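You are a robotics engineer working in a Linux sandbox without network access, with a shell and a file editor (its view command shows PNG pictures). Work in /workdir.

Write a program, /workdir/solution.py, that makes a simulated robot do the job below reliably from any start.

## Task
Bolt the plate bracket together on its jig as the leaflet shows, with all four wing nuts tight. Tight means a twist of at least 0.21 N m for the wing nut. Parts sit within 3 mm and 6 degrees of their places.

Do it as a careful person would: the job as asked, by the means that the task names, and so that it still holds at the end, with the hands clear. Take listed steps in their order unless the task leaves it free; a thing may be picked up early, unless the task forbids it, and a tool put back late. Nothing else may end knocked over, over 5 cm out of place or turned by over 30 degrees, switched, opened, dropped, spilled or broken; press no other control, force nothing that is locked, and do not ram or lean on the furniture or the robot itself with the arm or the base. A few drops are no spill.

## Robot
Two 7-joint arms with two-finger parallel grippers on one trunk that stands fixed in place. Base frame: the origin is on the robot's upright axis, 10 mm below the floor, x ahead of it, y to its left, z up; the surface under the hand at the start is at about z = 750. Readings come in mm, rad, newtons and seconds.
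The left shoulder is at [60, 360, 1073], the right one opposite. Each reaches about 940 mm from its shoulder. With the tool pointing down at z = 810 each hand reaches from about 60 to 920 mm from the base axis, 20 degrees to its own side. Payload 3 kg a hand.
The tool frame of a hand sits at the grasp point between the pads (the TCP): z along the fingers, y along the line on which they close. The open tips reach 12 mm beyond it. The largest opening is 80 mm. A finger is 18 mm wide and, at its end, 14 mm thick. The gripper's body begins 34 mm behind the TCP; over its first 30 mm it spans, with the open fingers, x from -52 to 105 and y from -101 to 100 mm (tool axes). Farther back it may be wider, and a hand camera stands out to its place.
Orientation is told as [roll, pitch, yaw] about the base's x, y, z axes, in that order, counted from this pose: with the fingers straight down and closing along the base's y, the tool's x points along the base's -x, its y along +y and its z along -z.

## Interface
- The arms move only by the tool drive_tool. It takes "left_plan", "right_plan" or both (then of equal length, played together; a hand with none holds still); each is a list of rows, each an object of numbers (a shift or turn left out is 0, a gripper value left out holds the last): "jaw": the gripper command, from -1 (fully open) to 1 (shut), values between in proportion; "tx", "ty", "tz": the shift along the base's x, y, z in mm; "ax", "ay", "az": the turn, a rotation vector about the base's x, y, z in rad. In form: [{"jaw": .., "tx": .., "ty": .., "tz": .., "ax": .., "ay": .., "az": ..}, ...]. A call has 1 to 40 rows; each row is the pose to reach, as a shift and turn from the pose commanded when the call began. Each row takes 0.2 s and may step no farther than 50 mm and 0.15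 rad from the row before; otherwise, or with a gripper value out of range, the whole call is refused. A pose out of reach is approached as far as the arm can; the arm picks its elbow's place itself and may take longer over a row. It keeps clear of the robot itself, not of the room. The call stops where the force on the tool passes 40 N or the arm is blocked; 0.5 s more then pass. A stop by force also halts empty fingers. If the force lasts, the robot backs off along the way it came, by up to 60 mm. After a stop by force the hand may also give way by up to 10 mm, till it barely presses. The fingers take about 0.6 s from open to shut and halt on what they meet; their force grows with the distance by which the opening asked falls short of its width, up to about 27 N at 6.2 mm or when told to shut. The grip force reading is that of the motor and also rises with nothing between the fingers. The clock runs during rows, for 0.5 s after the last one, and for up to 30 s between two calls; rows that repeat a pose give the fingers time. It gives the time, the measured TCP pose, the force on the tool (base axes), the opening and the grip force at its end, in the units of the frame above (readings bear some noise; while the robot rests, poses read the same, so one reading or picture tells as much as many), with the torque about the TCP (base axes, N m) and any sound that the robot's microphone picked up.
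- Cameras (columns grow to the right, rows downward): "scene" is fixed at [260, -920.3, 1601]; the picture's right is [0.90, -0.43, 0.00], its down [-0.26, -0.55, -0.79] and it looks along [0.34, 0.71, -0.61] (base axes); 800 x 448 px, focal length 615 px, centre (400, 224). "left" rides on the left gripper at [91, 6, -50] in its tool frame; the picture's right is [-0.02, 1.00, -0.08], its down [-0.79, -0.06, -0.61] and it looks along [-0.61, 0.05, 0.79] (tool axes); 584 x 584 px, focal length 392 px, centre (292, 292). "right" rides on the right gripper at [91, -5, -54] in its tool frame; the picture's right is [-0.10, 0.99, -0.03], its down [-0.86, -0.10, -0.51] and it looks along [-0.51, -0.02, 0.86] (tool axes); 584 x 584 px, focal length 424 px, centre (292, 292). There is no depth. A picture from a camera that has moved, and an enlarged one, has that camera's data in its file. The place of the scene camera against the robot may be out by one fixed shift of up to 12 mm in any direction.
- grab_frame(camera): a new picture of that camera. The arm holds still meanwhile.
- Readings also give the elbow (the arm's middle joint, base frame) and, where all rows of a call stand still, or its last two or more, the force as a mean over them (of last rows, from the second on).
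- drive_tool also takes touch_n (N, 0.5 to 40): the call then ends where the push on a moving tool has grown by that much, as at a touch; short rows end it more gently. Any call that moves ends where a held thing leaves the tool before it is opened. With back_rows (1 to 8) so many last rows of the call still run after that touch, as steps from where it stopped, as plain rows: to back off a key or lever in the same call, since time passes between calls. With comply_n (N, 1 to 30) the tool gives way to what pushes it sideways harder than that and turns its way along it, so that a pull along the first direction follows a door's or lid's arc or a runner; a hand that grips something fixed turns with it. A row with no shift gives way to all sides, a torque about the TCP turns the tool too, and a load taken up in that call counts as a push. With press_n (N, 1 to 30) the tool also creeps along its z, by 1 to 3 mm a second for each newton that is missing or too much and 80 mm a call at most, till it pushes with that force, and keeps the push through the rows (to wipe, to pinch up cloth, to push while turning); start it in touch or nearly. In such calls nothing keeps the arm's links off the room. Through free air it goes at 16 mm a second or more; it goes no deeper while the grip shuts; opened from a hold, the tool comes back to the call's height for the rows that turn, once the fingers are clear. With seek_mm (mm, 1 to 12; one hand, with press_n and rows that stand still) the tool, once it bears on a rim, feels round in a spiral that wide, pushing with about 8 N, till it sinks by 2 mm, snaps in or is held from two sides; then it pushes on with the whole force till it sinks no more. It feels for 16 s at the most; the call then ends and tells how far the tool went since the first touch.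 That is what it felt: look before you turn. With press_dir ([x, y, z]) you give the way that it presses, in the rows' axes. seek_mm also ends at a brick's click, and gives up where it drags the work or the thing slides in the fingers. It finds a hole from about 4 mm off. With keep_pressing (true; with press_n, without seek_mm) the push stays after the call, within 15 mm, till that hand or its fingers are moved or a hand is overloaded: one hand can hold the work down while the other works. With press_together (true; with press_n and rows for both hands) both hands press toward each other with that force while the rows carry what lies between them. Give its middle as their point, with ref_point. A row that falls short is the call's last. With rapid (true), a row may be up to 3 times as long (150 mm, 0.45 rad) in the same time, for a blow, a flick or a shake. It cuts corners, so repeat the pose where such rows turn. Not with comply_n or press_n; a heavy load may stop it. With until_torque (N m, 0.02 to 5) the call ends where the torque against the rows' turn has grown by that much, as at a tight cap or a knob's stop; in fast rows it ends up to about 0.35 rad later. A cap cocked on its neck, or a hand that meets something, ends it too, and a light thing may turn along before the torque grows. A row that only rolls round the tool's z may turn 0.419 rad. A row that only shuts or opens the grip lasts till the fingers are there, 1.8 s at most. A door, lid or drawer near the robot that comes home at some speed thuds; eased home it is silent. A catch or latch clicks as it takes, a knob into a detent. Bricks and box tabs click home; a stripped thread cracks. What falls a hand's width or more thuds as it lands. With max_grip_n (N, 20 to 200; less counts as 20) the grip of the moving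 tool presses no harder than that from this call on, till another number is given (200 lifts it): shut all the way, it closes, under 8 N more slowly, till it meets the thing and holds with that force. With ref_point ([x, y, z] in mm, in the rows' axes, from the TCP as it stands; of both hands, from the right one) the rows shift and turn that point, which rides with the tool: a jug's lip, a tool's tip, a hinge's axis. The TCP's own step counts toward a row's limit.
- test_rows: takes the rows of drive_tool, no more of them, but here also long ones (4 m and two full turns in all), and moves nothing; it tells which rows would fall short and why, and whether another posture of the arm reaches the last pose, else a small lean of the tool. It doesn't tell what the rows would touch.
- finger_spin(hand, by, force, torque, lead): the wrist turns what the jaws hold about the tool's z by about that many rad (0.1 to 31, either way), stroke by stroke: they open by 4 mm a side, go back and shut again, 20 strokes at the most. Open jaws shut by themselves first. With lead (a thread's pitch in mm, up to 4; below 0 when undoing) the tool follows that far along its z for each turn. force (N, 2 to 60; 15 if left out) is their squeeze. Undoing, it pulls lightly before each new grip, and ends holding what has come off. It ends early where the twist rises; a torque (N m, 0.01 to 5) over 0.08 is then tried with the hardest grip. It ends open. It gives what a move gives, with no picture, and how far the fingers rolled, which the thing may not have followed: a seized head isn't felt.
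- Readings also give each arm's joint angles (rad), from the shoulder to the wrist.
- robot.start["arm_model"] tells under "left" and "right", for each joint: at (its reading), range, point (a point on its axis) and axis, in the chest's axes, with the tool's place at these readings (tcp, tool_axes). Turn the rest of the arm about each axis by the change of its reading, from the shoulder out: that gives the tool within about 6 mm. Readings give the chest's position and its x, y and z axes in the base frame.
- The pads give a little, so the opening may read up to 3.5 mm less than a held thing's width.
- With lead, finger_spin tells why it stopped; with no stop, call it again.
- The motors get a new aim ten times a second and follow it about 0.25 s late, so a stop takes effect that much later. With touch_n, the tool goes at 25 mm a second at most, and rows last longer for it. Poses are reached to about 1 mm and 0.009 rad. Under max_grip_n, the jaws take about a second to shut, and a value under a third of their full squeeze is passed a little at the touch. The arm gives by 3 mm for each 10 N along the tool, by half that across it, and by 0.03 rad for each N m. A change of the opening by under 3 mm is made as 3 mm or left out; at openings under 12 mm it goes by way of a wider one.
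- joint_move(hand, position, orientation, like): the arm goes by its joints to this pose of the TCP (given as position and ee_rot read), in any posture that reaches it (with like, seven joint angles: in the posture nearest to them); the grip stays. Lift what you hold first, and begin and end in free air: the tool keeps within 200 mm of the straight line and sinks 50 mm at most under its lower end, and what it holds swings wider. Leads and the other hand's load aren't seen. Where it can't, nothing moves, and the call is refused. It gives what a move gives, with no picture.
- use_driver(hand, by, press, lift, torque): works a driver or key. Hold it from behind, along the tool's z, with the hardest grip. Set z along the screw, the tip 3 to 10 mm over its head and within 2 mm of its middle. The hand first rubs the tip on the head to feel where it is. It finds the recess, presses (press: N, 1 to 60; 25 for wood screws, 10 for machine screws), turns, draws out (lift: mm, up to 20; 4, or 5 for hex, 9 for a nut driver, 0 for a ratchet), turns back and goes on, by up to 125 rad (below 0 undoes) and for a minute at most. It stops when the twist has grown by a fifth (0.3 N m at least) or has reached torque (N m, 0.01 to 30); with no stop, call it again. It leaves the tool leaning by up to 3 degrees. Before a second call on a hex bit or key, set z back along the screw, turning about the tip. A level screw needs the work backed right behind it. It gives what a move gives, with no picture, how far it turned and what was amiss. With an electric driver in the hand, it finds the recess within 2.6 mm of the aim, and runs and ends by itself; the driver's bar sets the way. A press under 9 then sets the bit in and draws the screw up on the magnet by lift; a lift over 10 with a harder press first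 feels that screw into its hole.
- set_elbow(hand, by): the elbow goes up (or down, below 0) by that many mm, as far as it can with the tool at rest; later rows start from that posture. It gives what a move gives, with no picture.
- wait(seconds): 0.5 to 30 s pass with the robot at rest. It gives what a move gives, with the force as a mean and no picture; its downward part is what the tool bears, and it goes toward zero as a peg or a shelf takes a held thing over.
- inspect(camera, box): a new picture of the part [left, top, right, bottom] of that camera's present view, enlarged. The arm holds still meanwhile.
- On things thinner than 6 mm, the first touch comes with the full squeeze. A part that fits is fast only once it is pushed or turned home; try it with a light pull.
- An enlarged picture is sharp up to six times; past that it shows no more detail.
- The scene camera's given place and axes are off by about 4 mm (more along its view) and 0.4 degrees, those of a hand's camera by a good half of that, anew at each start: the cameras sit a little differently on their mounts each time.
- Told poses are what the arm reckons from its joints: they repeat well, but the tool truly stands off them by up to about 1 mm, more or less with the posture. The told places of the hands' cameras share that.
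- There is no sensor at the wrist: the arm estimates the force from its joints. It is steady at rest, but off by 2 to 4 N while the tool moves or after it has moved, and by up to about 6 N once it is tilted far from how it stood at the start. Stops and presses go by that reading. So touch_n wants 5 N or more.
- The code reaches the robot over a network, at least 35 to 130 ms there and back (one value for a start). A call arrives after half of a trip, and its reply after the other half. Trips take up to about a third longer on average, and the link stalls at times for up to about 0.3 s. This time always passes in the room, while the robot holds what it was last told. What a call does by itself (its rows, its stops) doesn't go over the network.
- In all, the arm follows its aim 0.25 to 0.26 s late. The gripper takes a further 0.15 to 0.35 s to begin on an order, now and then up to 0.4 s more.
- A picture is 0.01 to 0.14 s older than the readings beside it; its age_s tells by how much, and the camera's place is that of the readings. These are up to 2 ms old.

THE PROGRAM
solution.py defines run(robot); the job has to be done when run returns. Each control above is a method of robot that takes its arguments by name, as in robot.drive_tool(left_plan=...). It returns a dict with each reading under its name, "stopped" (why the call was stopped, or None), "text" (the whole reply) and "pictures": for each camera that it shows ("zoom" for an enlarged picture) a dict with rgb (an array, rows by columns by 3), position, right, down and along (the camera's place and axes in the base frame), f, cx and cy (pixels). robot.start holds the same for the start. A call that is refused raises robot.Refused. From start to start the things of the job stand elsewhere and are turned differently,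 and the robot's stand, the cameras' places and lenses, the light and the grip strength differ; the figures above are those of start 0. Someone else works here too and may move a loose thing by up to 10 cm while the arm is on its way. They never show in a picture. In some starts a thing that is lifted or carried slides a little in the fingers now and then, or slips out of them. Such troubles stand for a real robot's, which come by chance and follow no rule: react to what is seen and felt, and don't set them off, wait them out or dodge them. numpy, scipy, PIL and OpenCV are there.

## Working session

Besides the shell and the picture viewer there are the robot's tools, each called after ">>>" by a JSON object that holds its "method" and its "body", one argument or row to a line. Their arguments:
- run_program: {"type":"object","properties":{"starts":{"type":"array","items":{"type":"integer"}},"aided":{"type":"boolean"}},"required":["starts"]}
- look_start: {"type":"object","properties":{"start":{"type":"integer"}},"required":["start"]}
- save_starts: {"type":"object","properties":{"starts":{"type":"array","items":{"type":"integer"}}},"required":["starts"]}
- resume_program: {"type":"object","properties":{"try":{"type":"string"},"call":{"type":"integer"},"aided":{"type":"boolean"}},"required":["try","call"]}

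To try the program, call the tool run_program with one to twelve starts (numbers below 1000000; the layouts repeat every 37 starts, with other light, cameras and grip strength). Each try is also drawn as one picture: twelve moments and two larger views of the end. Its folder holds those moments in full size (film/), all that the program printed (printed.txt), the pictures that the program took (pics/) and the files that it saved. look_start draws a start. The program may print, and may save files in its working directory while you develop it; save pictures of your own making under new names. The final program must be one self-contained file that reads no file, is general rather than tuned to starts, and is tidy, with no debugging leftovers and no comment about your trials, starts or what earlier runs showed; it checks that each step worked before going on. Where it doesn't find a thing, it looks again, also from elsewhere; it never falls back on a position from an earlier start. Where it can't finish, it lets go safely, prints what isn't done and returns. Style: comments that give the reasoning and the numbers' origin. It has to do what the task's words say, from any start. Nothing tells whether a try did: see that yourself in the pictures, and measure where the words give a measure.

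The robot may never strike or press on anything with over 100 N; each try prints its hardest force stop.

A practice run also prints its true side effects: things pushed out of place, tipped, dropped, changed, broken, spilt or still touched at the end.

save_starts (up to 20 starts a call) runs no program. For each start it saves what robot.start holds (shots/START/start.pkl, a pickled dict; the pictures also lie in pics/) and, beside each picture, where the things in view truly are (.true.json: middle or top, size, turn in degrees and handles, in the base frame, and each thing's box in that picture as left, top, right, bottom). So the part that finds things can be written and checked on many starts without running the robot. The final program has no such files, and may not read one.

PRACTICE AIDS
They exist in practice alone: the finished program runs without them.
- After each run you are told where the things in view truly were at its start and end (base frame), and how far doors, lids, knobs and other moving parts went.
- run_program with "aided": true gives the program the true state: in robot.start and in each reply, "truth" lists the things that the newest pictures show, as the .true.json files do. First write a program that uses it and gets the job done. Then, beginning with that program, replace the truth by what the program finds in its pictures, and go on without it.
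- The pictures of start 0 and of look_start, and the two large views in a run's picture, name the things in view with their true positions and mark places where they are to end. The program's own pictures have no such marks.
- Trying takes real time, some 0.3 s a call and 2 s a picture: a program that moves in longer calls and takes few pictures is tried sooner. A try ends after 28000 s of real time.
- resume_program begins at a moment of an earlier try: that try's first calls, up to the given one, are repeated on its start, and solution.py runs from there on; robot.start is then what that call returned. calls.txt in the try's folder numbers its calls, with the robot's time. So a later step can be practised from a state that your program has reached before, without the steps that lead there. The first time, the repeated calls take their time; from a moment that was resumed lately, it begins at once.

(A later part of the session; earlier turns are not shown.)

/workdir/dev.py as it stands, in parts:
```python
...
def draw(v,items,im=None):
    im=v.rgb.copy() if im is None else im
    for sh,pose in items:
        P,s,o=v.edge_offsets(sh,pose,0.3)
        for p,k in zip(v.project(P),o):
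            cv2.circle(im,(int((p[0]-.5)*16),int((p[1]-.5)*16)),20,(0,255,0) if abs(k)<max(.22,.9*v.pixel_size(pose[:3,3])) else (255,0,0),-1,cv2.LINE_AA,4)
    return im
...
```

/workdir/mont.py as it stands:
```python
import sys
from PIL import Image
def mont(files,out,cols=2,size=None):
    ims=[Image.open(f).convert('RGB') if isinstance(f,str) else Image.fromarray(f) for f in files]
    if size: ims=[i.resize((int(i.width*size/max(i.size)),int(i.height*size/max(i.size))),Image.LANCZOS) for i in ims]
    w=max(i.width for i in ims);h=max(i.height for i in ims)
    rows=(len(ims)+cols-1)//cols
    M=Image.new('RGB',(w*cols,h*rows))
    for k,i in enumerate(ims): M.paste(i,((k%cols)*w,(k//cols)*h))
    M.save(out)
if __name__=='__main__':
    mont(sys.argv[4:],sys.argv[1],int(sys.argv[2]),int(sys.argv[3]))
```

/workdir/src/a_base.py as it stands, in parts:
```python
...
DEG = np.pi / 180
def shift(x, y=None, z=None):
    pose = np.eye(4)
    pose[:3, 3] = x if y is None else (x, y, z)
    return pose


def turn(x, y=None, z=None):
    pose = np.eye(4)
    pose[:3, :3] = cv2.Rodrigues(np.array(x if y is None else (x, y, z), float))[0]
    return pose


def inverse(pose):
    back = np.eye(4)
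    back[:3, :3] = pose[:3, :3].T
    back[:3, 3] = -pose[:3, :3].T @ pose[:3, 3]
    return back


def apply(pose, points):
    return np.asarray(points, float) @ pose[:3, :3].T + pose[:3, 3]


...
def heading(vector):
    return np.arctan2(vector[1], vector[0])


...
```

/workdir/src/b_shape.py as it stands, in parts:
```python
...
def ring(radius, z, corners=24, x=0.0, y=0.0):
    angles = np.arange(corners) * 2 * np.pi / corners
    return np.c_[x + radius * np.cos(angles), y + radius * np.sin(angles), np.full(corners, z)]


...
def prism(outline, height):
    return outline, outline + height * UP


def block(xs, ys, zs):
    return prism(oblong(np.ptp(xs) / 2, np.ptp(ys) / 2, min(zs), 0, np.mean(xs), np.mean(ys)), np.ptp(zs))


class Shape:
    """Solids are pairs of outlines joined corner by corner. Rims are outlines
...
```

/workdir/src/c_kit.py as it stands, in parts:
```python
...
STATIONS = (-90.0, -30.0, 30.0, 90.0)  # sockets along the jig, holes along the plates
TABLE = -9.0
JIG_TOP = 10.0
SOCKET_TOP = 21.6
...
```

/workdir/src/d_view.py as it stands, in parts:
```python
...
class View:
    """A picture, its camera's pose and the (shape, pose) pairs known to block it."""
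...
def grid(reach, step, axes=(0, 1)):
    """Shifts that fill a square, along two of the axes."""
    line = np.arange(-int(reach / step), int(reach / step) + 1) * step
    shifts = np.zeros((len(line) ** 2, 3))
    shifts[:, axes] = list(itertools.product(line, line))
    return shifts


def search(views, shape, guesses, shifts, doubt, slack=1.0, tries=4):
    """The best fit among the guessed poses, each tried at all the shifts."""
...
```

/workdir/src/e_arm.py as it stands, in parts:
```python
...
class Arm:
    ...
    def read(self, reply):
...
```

View /workdir/start0/pics/000_scene.png

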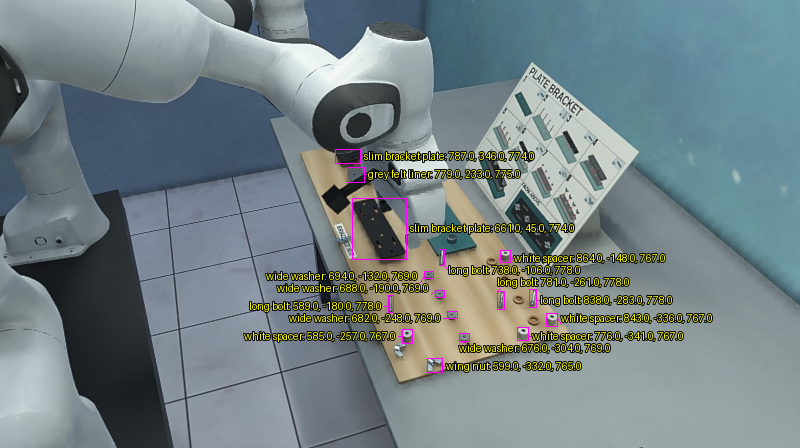

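```bash
cd /workdir && ls shots shots/0 shots/0/pics runs/009_start19 runs/009_start19/* | head -120; python3 mont.py tmp/m.png 4 480 shots/{0,1,2,3,4,5,6,7,8,9,10,11}/pics/*left.png
```

```text
runs/009_start19/P.pkl
runs/009_start19/calls.txt
runs/009_start19/d001.png
runs/009_start19/d002.png
runs/009_start19/d003.png
runs/009_start19/d004.png
runs/009_start19/d005.png
runs/009_start19/d006.png
runs/009_start19/d007.png
runs/009_start19/d008.png
runs/009_start19/d009.png
runs/009_start19/d010.png
runs/009_start19/d011.png
runs/009_start19/film.png
runs/009_start19/printed.txt
runs/009_start19/solution.py

runs/009_start19:
P.pkl
calls.txt
d001.png
d002.png
d003.png
d004.png
d005.png
d006.png
d007.png
d008.png
d009.png
d010.png
d011.png
film
film.png
pics
printed.txt
solution.py

runs/009_start19/film:
00_155s.png
01_164s.png
02_173s.png
03_184s.png
04_194s.png
05_206s.png
06_230s.png
07_243s.png
08_257s.png
09_273s.png
10_287s.png
11_292s.png

runs/009_start19/pics:
094_zoom.json
094_zoom.png
095_left.json
095_left.png
097_zoom.json
097_zoom.png
099_zoom.json
099_zoom.png
106_zoom.json
106_zoom.png
112_zoom.json
112_zoom.png
114_zoom.json
114_zoom.png
125_zoom.json
125_zoom.png
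130_zoom.json
130_zoom.png
132_zoom.json
132_zoom.png
140_zoom.json
140_zoom.png
146_zoom.json
146_zoom.png
148_zoom.json
148_zoom.png
155_zoom.json
155_zoom.png
160_zoom.json
160_zoom.png
163_zoom.json
163_zoom.png
173_zoom.json
173_zoom.png
178_zoom.json
178_zoom.png
180_zoom.json
180_zoom.png

shots:
0
1
10
11
12
13
14
15
16
17
18
19
2
3
37
38
39
4
5
50
6
7
74
75
76
8
87
9
```

View /workdir/tmp/m.png

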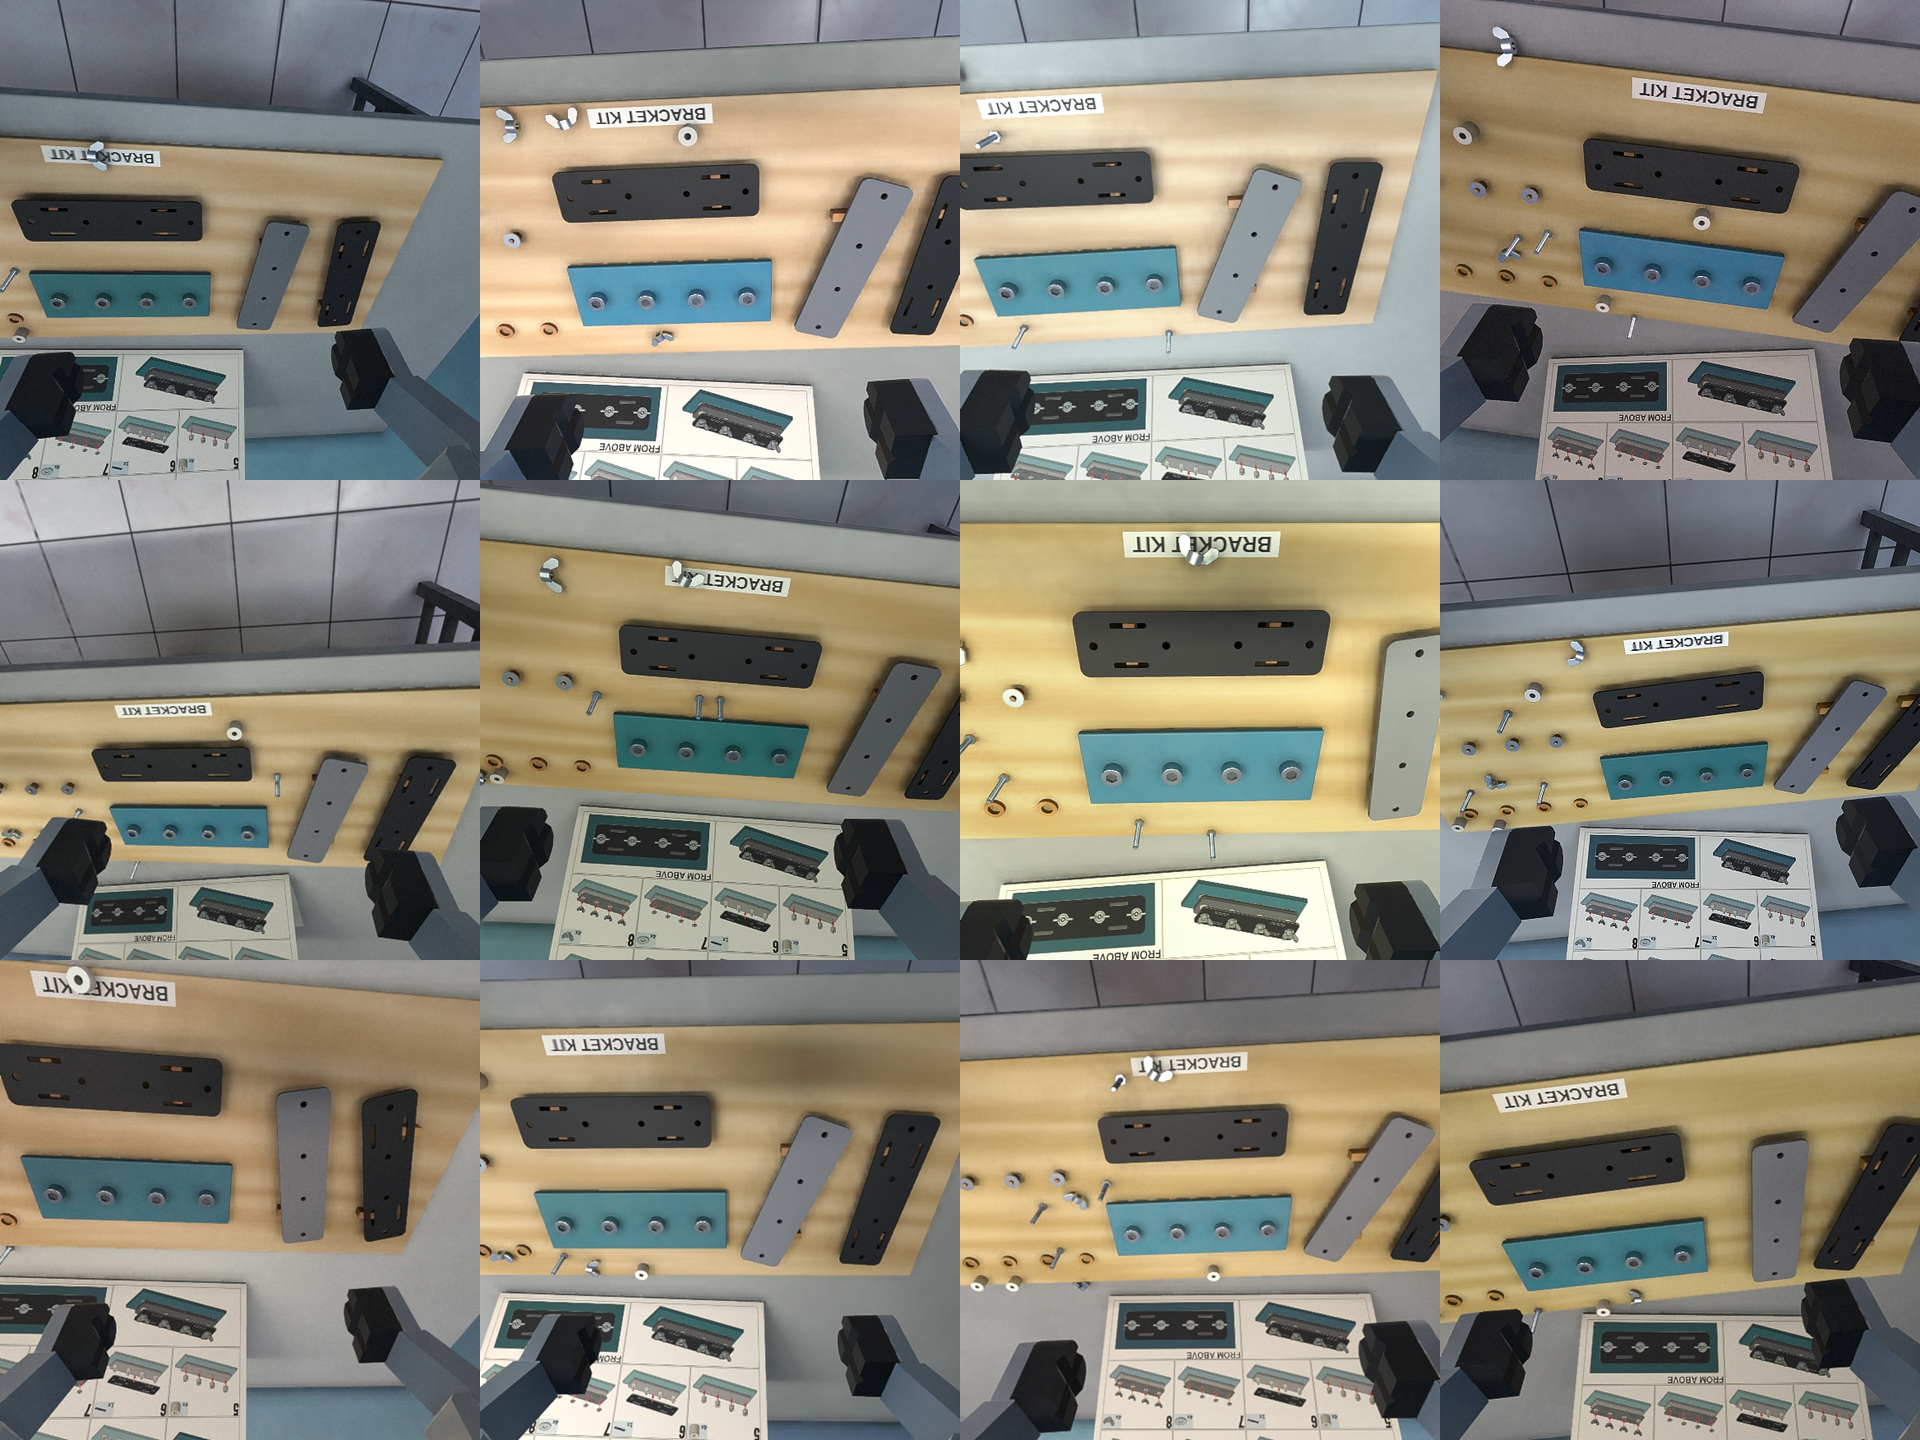

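```bash
cd /workdir && python3 mont.py tmp/m.png 4 500 shots/{1,2,3,4,5,6,7,8,9,10,11,12,13,14,15,16,17,18,19,37}/pics/*scene.png; python3 - <<'E'
import pickle
s=pickle.load(open('shots/0/start.pkl','rb'))
print(s.keys()); print(s['arm_model'])
print(s['text'])
E
cat runs/009_start19/calls.txt | tail -30 | cut -c1-200
```

```text
dict_keys(['stopped', 'text', 'time_s', 'left_position', 'left_ee_rot', 'left_wrist_force', 'left_torque', 'left_width', 'left_grasp_force', 'left_joint angles', 'left_elbow', 'right_position', 'right_ee_rot', 'right_wrist_force', 'right_torque', 'right_width', 'right_grasp_force', 'right_joint angles', 'right_elbow', 'chest position', 'chest axes', 'pictures', 'arm_model'])
{'left': {'at': [0.25936, -0.06981, 0.12444, 2.21063, 0.00995, 0.99903, 0.37699], 'range': [[-2.86234, 2.86234], [-1.72788, 1.72788], [-2.86234, 2.86234], [0.10472, 3.03687], [-2.86234, 2.86234], [-0.57596, 3.12414], [-3.64774, 2.07694]], 'point': [[60.0, 360.0, 0.0], [60.0, 360.0, 0.0], [38.7, 365.6, 315.2], [115.0, 334.8, 320.9], [456.5, 198.4, 183.0], [456.5, 198.4, 183.0], [538.4, 165.9, 76.1]], 'axis': [[0.0, 0.0, -1.0], [0.2564, 0.9666, 0.0], [0.0674, -0.0179, -0.9976], [0.374, 0.9274, 0.0086], [-0.7823, 0.3105, 0.5401], [0.369, 0.9294, 0.0003], [-0.0012, 0.0002, 1.0]], 'slides': [False, False, False, False, False, False, False], 'tcp': [538.5, 165.9, -23.9], 'tool_axes': [[-1.0, 0.001, -0.0012], [0.001, 1.0, -0.0002], [0.0012, -0.0002, -1.0]]}, 'right': {'at': [0.07016, -0.11222, 0.08255, 2.24275, 0.01117, 1.01037, 0.14696], 'range': [[-2.86234, 2.86234], [-1.72788, 1.72788], [-2.86234, 2.86234], [0.10472, 3.03687], [-2.86234, 2.86234], [-0.57596, 3.12414], [-3.64774, 2.07694]], 'point': [[60.0, -360.0, 0.0], [60.0, -360.0, 0.0], [24.7, -362.5, 314.0], [105.7, -350.0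, 323.2], [470.8, -295.3, 189.2], [470.8, -295.3, 189.2], [557.9, -282.4, 82.2]], 'axis': [[0.0, 0.0, 1.0], [-0.07, 0.9975, 0.0], [-0.1118, -0.0079, 0.9937], [-0.1515, 0.9884, -0.0092], [0.8382, 0.1235, -0.5311], [-0.1457, 0.9893, 0.0002], [0.0004, 0.0002, -1.0]], 'slides': [False, False, False, False, False, False, False], 'tcp': [557.9, -282.4, -17.8], 'tool_axes': [[-1.0, 0.0007, -0.0004], [0.0007, 1.0, 0.0002], [0.0004, 0.0002, -1.0]]}}
time_s: 0.0
left_position: [538.6, 165.5, 1049.0]
left_ee_rot: [0.0, -0.001, -0.002]
left_wrist_force: [0.0, 0.0, 0.0]
left_torque: [0.0, 0.0, 0.0]
left_width: 79.9
left_grasp_force: 0.1
left_joint angles: [0.26, -0.07, 0.124, 2.211, 0.01, 0.998, 0.377]
left_elbow: [115.1, 334.8, 1394.2]
right_position: [557.9, -282.6, 1055.1]
right_ee_rot: [0.0, 0.0, -0.002]
right_wrist_force: [0.0, 0.0, 0.0]
right_torque: [0.0, 0.0, 0.0]
right_width: 79.9
right_grasp_force: 0.0
right_joint angles: [0.07, -0.112, 0.082, 2.243, 0.01, 1.011, 0.147]
right_elbow: [106.1, -350.0, 1396.0]
chest position: [-0.1, 0.1, 1073.1]
chest axes: [[1.0, -0.0004, 0.0], [0.0004, 1.0, 0.0], [0.0, 0.0, 1.0]]
133 242.9 s drive_tool
134 242.9 s inspect
135 244.5 s drive_tool
136 246.5 s drive_tool
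137 247.6 s drive_tool
138 248.8 s drive_tool
139 250.0 s drive_tool
140 251.1 s drive_tool
141 257.3 s drive_tool
142 259.3 s drive_tool
143 259.4 s inspect
144 260.7 s drive_tool
145 262.3 s drive_tool
146 263.9 s drive_tool
147 266.6 s drive_tool
148 266.7 s inspect
149 269.5 s drive_tool
150 269.6 s inspect
151 272.8 s drive_tool
152 275.8 s drive_tool
153 277.1 s drive_tool
154 278.3 s drive_tool
155 280.9 s drive_tool
156 282.0 s drive_tool
157 286.4 s drive_tool
158 287.3 s drive_tool
159 288.5 s drive_tool
160 289.7 s drive_tool
161 290.7 s drive_tool
162 292.3 s drive_tool
```

View /workdir/tmp/m.png

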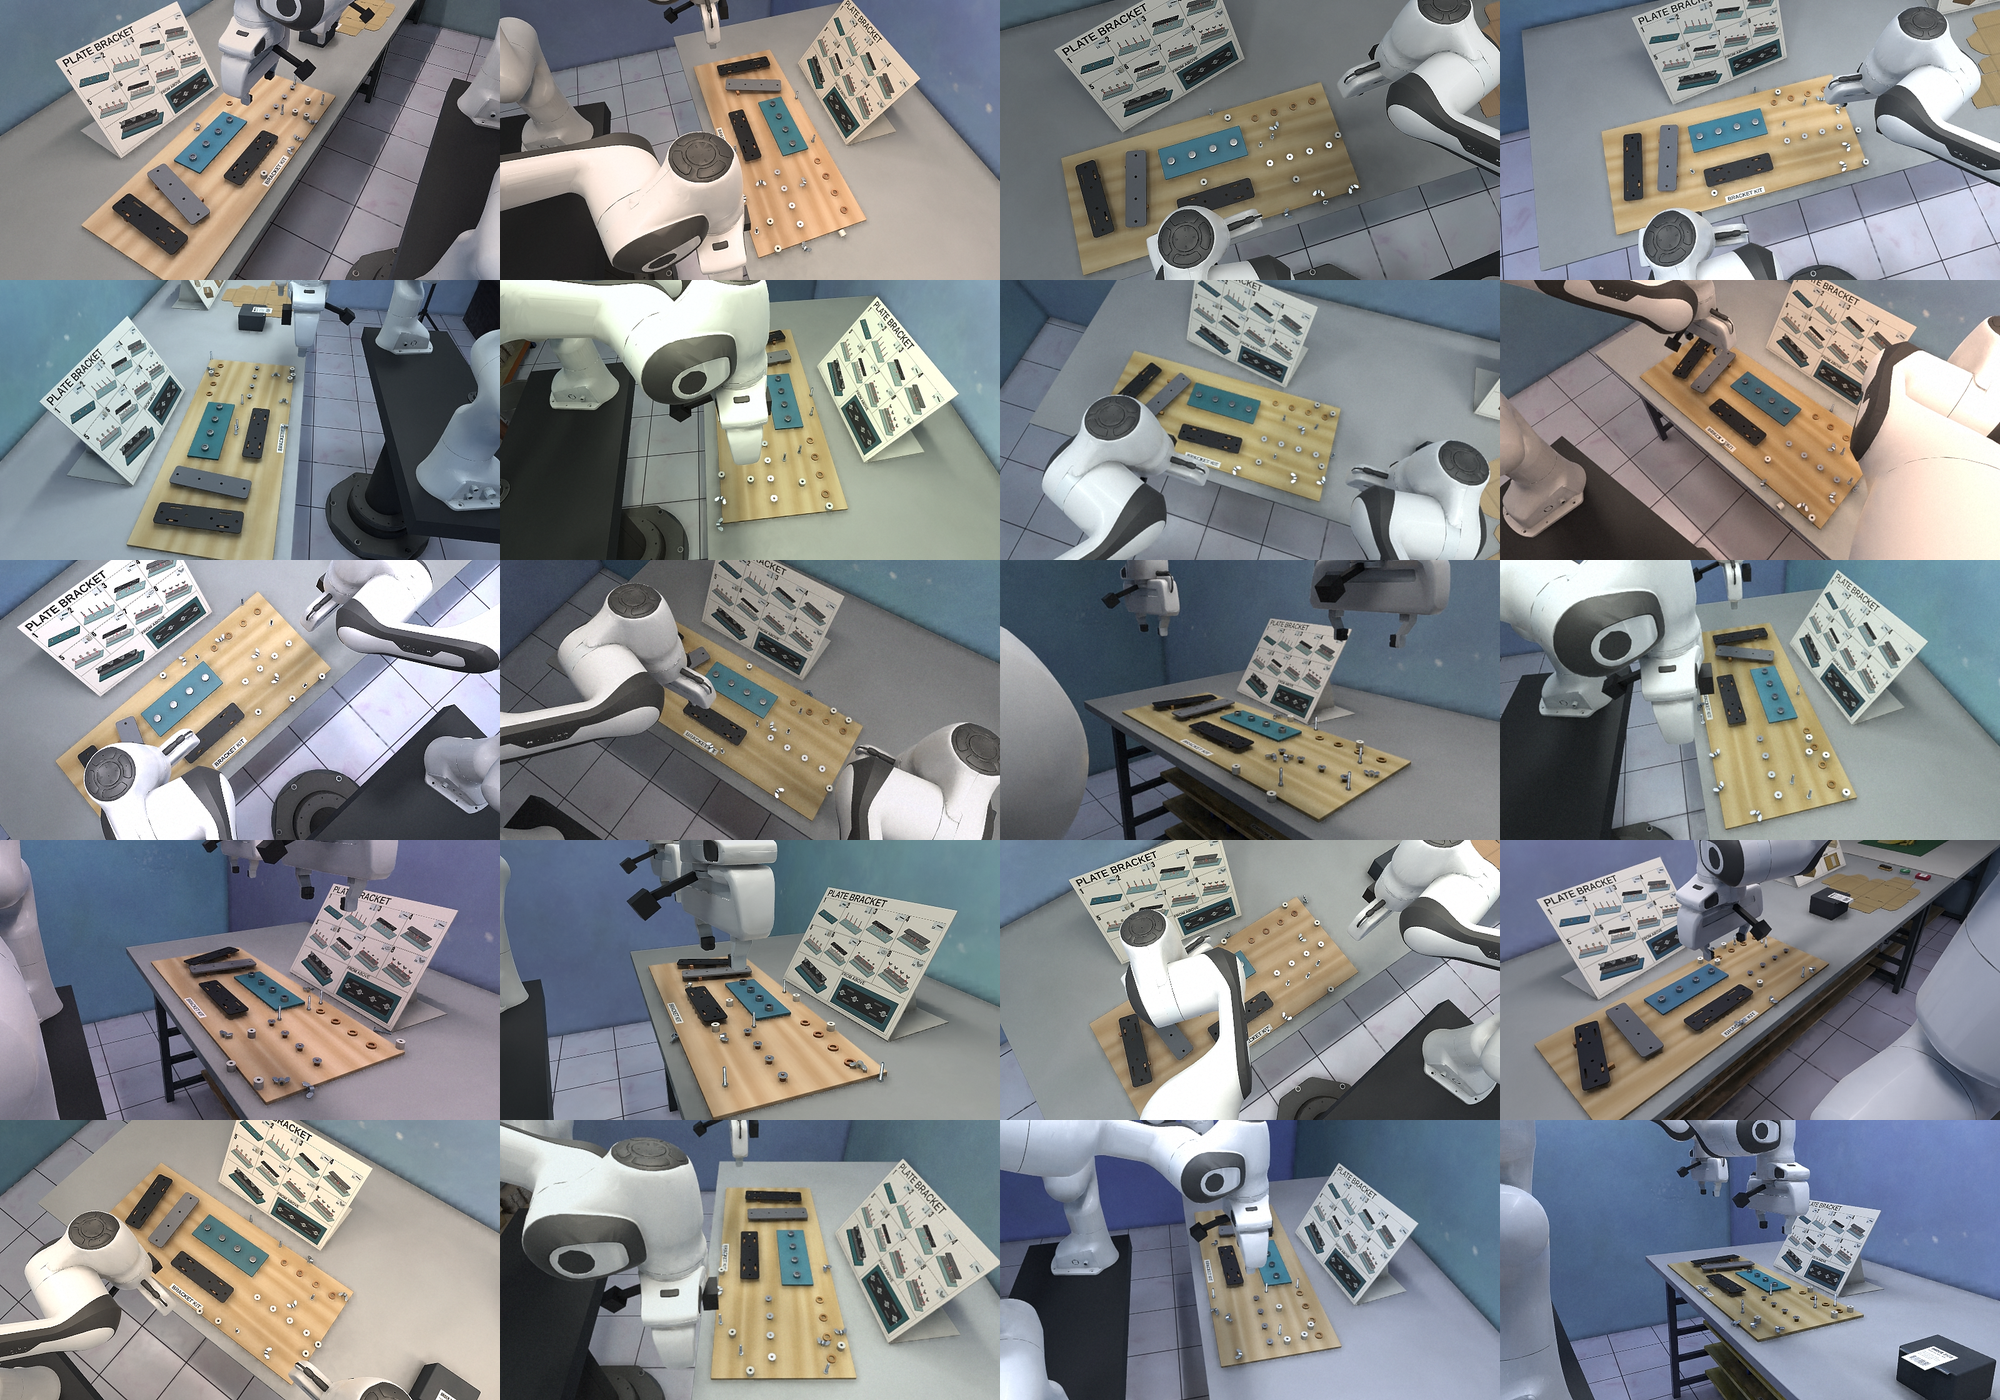

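```bash
cd /workdir && cat >> src/c_kit.py <<'E'
JIG = Shape([block((-45, 45), (-120, 120), (0, JIG_TOP))]
            + [prism(ring(10.4, JIG_TOP, 24, 0, y), SOCKET_TOP - JIG_TOP) for y in STATIONS], spacing=4)
LEAFLET = Shape([tuple(apply(turn(0, 30 * DEG, 0), face) for face in block((0, 3), (-214, 214), (0, 300)))],
                spacing=6)
E
cat > t1.py <<'E'
exec(open('dev.py').read())
ims=[];J={}
for n in list(range(20))+[37,38,39,50,74,75,76,87]:
    s=pickle.load(open(f'shots/{n}/start.pkl','rb'))
    v=View(s['pictures']['left']);t=time.time()
    g=[shift(720,160,750)@turn(0,0,y*DEG) for y in range(-15,16,3)]
    p,su=search([v],JIG,g,grid(260,4),[8,8,4,.002,.002,.1],3)
    g=[p@shift(165,0,TABLE)@turn(0,0,y*DEG) for y in np.arange(-21,22,1.5)]
    q,s2=search([v],LEAFLET,g,grid(70,4),[8,8,1,.002,.002,.1],3)
    J[n]=p
    print(n,p[:3,3],round(heading(p[:,0])/DEG,1),round(su,2),'leaf',apply(inverse(p),q[:3,3]),round((heading(q[:,0])-heading(p[:,0]))/DEG,1),round(s2,2),round(time.time()-t,1))
    ims.append(draw(v,[(JIG,p),(LEAFLET,q)]))
pickle.dump(J,open('tmp/J2.pkl','wb'))
mont(ims[8:20],'tmp/m.png',4,480)
E
python3 t1.py
```

```text
0 [794.049  23.659 758.393] -6.3 0.87 leaf [158.862 -25.94   -9.029] -1.9 1.0 0.7
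1 [721.688 190.794 736.481] -1.1 0.68 leaf [166.153 -39.924  -9.021] -6.0 0.78 0.6
2 [759.201 244.188 742.617] 7.6 0.47 leaf [175.572  57.104  -9.052] -2.3 0.79 0.6
3 [708.894 210.288 751.225] -3.8 0.87 leaf [213.469  -0.238  -7.971] 16.4 0.94 0.6
4 [737.024 321.337 739.431] 6.1 0.92 leaf [175.797 -57.878  -8.903] 9.4 0.81 0.6
5 [702.963 251.545 740.113] -1.6 0.85 leaf [160.355  22.1    -8.812] -1.4 0.84 0.6
6 [682.125 206.897 743.013] -2.5 0.9 leaf [199.617 -53.934  -8.946] 4.4 0.81 0.6
7 [798.99  198.802 738.121] 0.7 0.82 leaf [178.935  18.814  -9.013] -11.8 1.0 0.6
8 [654.39   54.491 750.331] -6.0 0.79 leaf [187.524 -56.32   -8.981] -1.5 1.0 0.6
9 [711.265  92.59  740.122] -0.1 0.84 leaf [160.619 -32.656  -9.72 ] -2.7 0.99 0.6
10 [741.716 143.484 754.821] -2.9 0.82 leaf [153.923  58.36   -9.068] -3.0 0.74 0.6
11 [751.631 146.118 743.613] 1.8 0.8 leaf [159.676  67.174  -8.873] -11.3 0.56 0.6
12 [633.796 277.366 738.491] 5.5 0.83 leaf [175.266  22.066  -9.083] 7.5 0.77 0.6
13 [637.081 153.787 746.956] -0.8 0.82 leaf [109.947  15.996  -8.982] 0.1 0.6 0.7
14 [655.412   7.099 753.619] -6.7 0.84 leaf [180.607 -66.163  -8.998] 5.7 0.6 0.7
15 [675.38   26.772 747.978] -6.1 0.87 leaf [203.059  12.095  -8.98 ] -9.2 0.89 0.6
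16 [708.636 153.598 754.267] -2.2 0.8 leaf [180.475  -8.637  -8.919] 7.6 0.83 0.6
17 [733.58  272.513 754.889] 6.3 0.8 leaf [166.777 -28.253 -10.052] -0.9 0.95 0.6
18 [746.129 143.811 747.517] -5.5 0.81 leaf [114.152  23.329  -9.051] -0.0 0.66 0.6
19 [646.394 186.314 750.919] -0.4 0.83 leaf [175.998 -41.809  -9.393] 8.3 0.86 0.5
37 [797.519  27.339 748.873] -6.0 0.84 leaf [168.23  -35.091  -9.018] -2.2 0.93 0.5
38 [722.715 190.011 749.575] -2.0 0.87 leaf [170.545 -37.372  -9.005] -5.6 0.93 0.5
39 [764.857 246.753 738.778] 6.9 0.54 leaf [185.203  67.351  -8.875] -1.4 0.78 0.6
50 [635.454 153.778 750.509] -0.7 0.93 leaf [109.874 -32.786  -8.937] 0.0 0.52 0.6
74 [786.66   33.964 752.326] -6.8 0.53 leaf [150.801 -33.099  -9.038] -0.9 0.72 0.6
75 [723.8   190.69  744.582] -1.8 0.83 leaf [186.842 -36.369  -8.978] -5.9 0.99 0.6
76 [771.249 244.321 751.317] 6.4 0.77 leaf [183.278  67.237  -9.569] -1.1 0.81 0.5
87 [637.171 154.166 753.139] -1.0 0.84 leaf [113.323 -33.53   -8.941] 0.1 0.58 0.6
```

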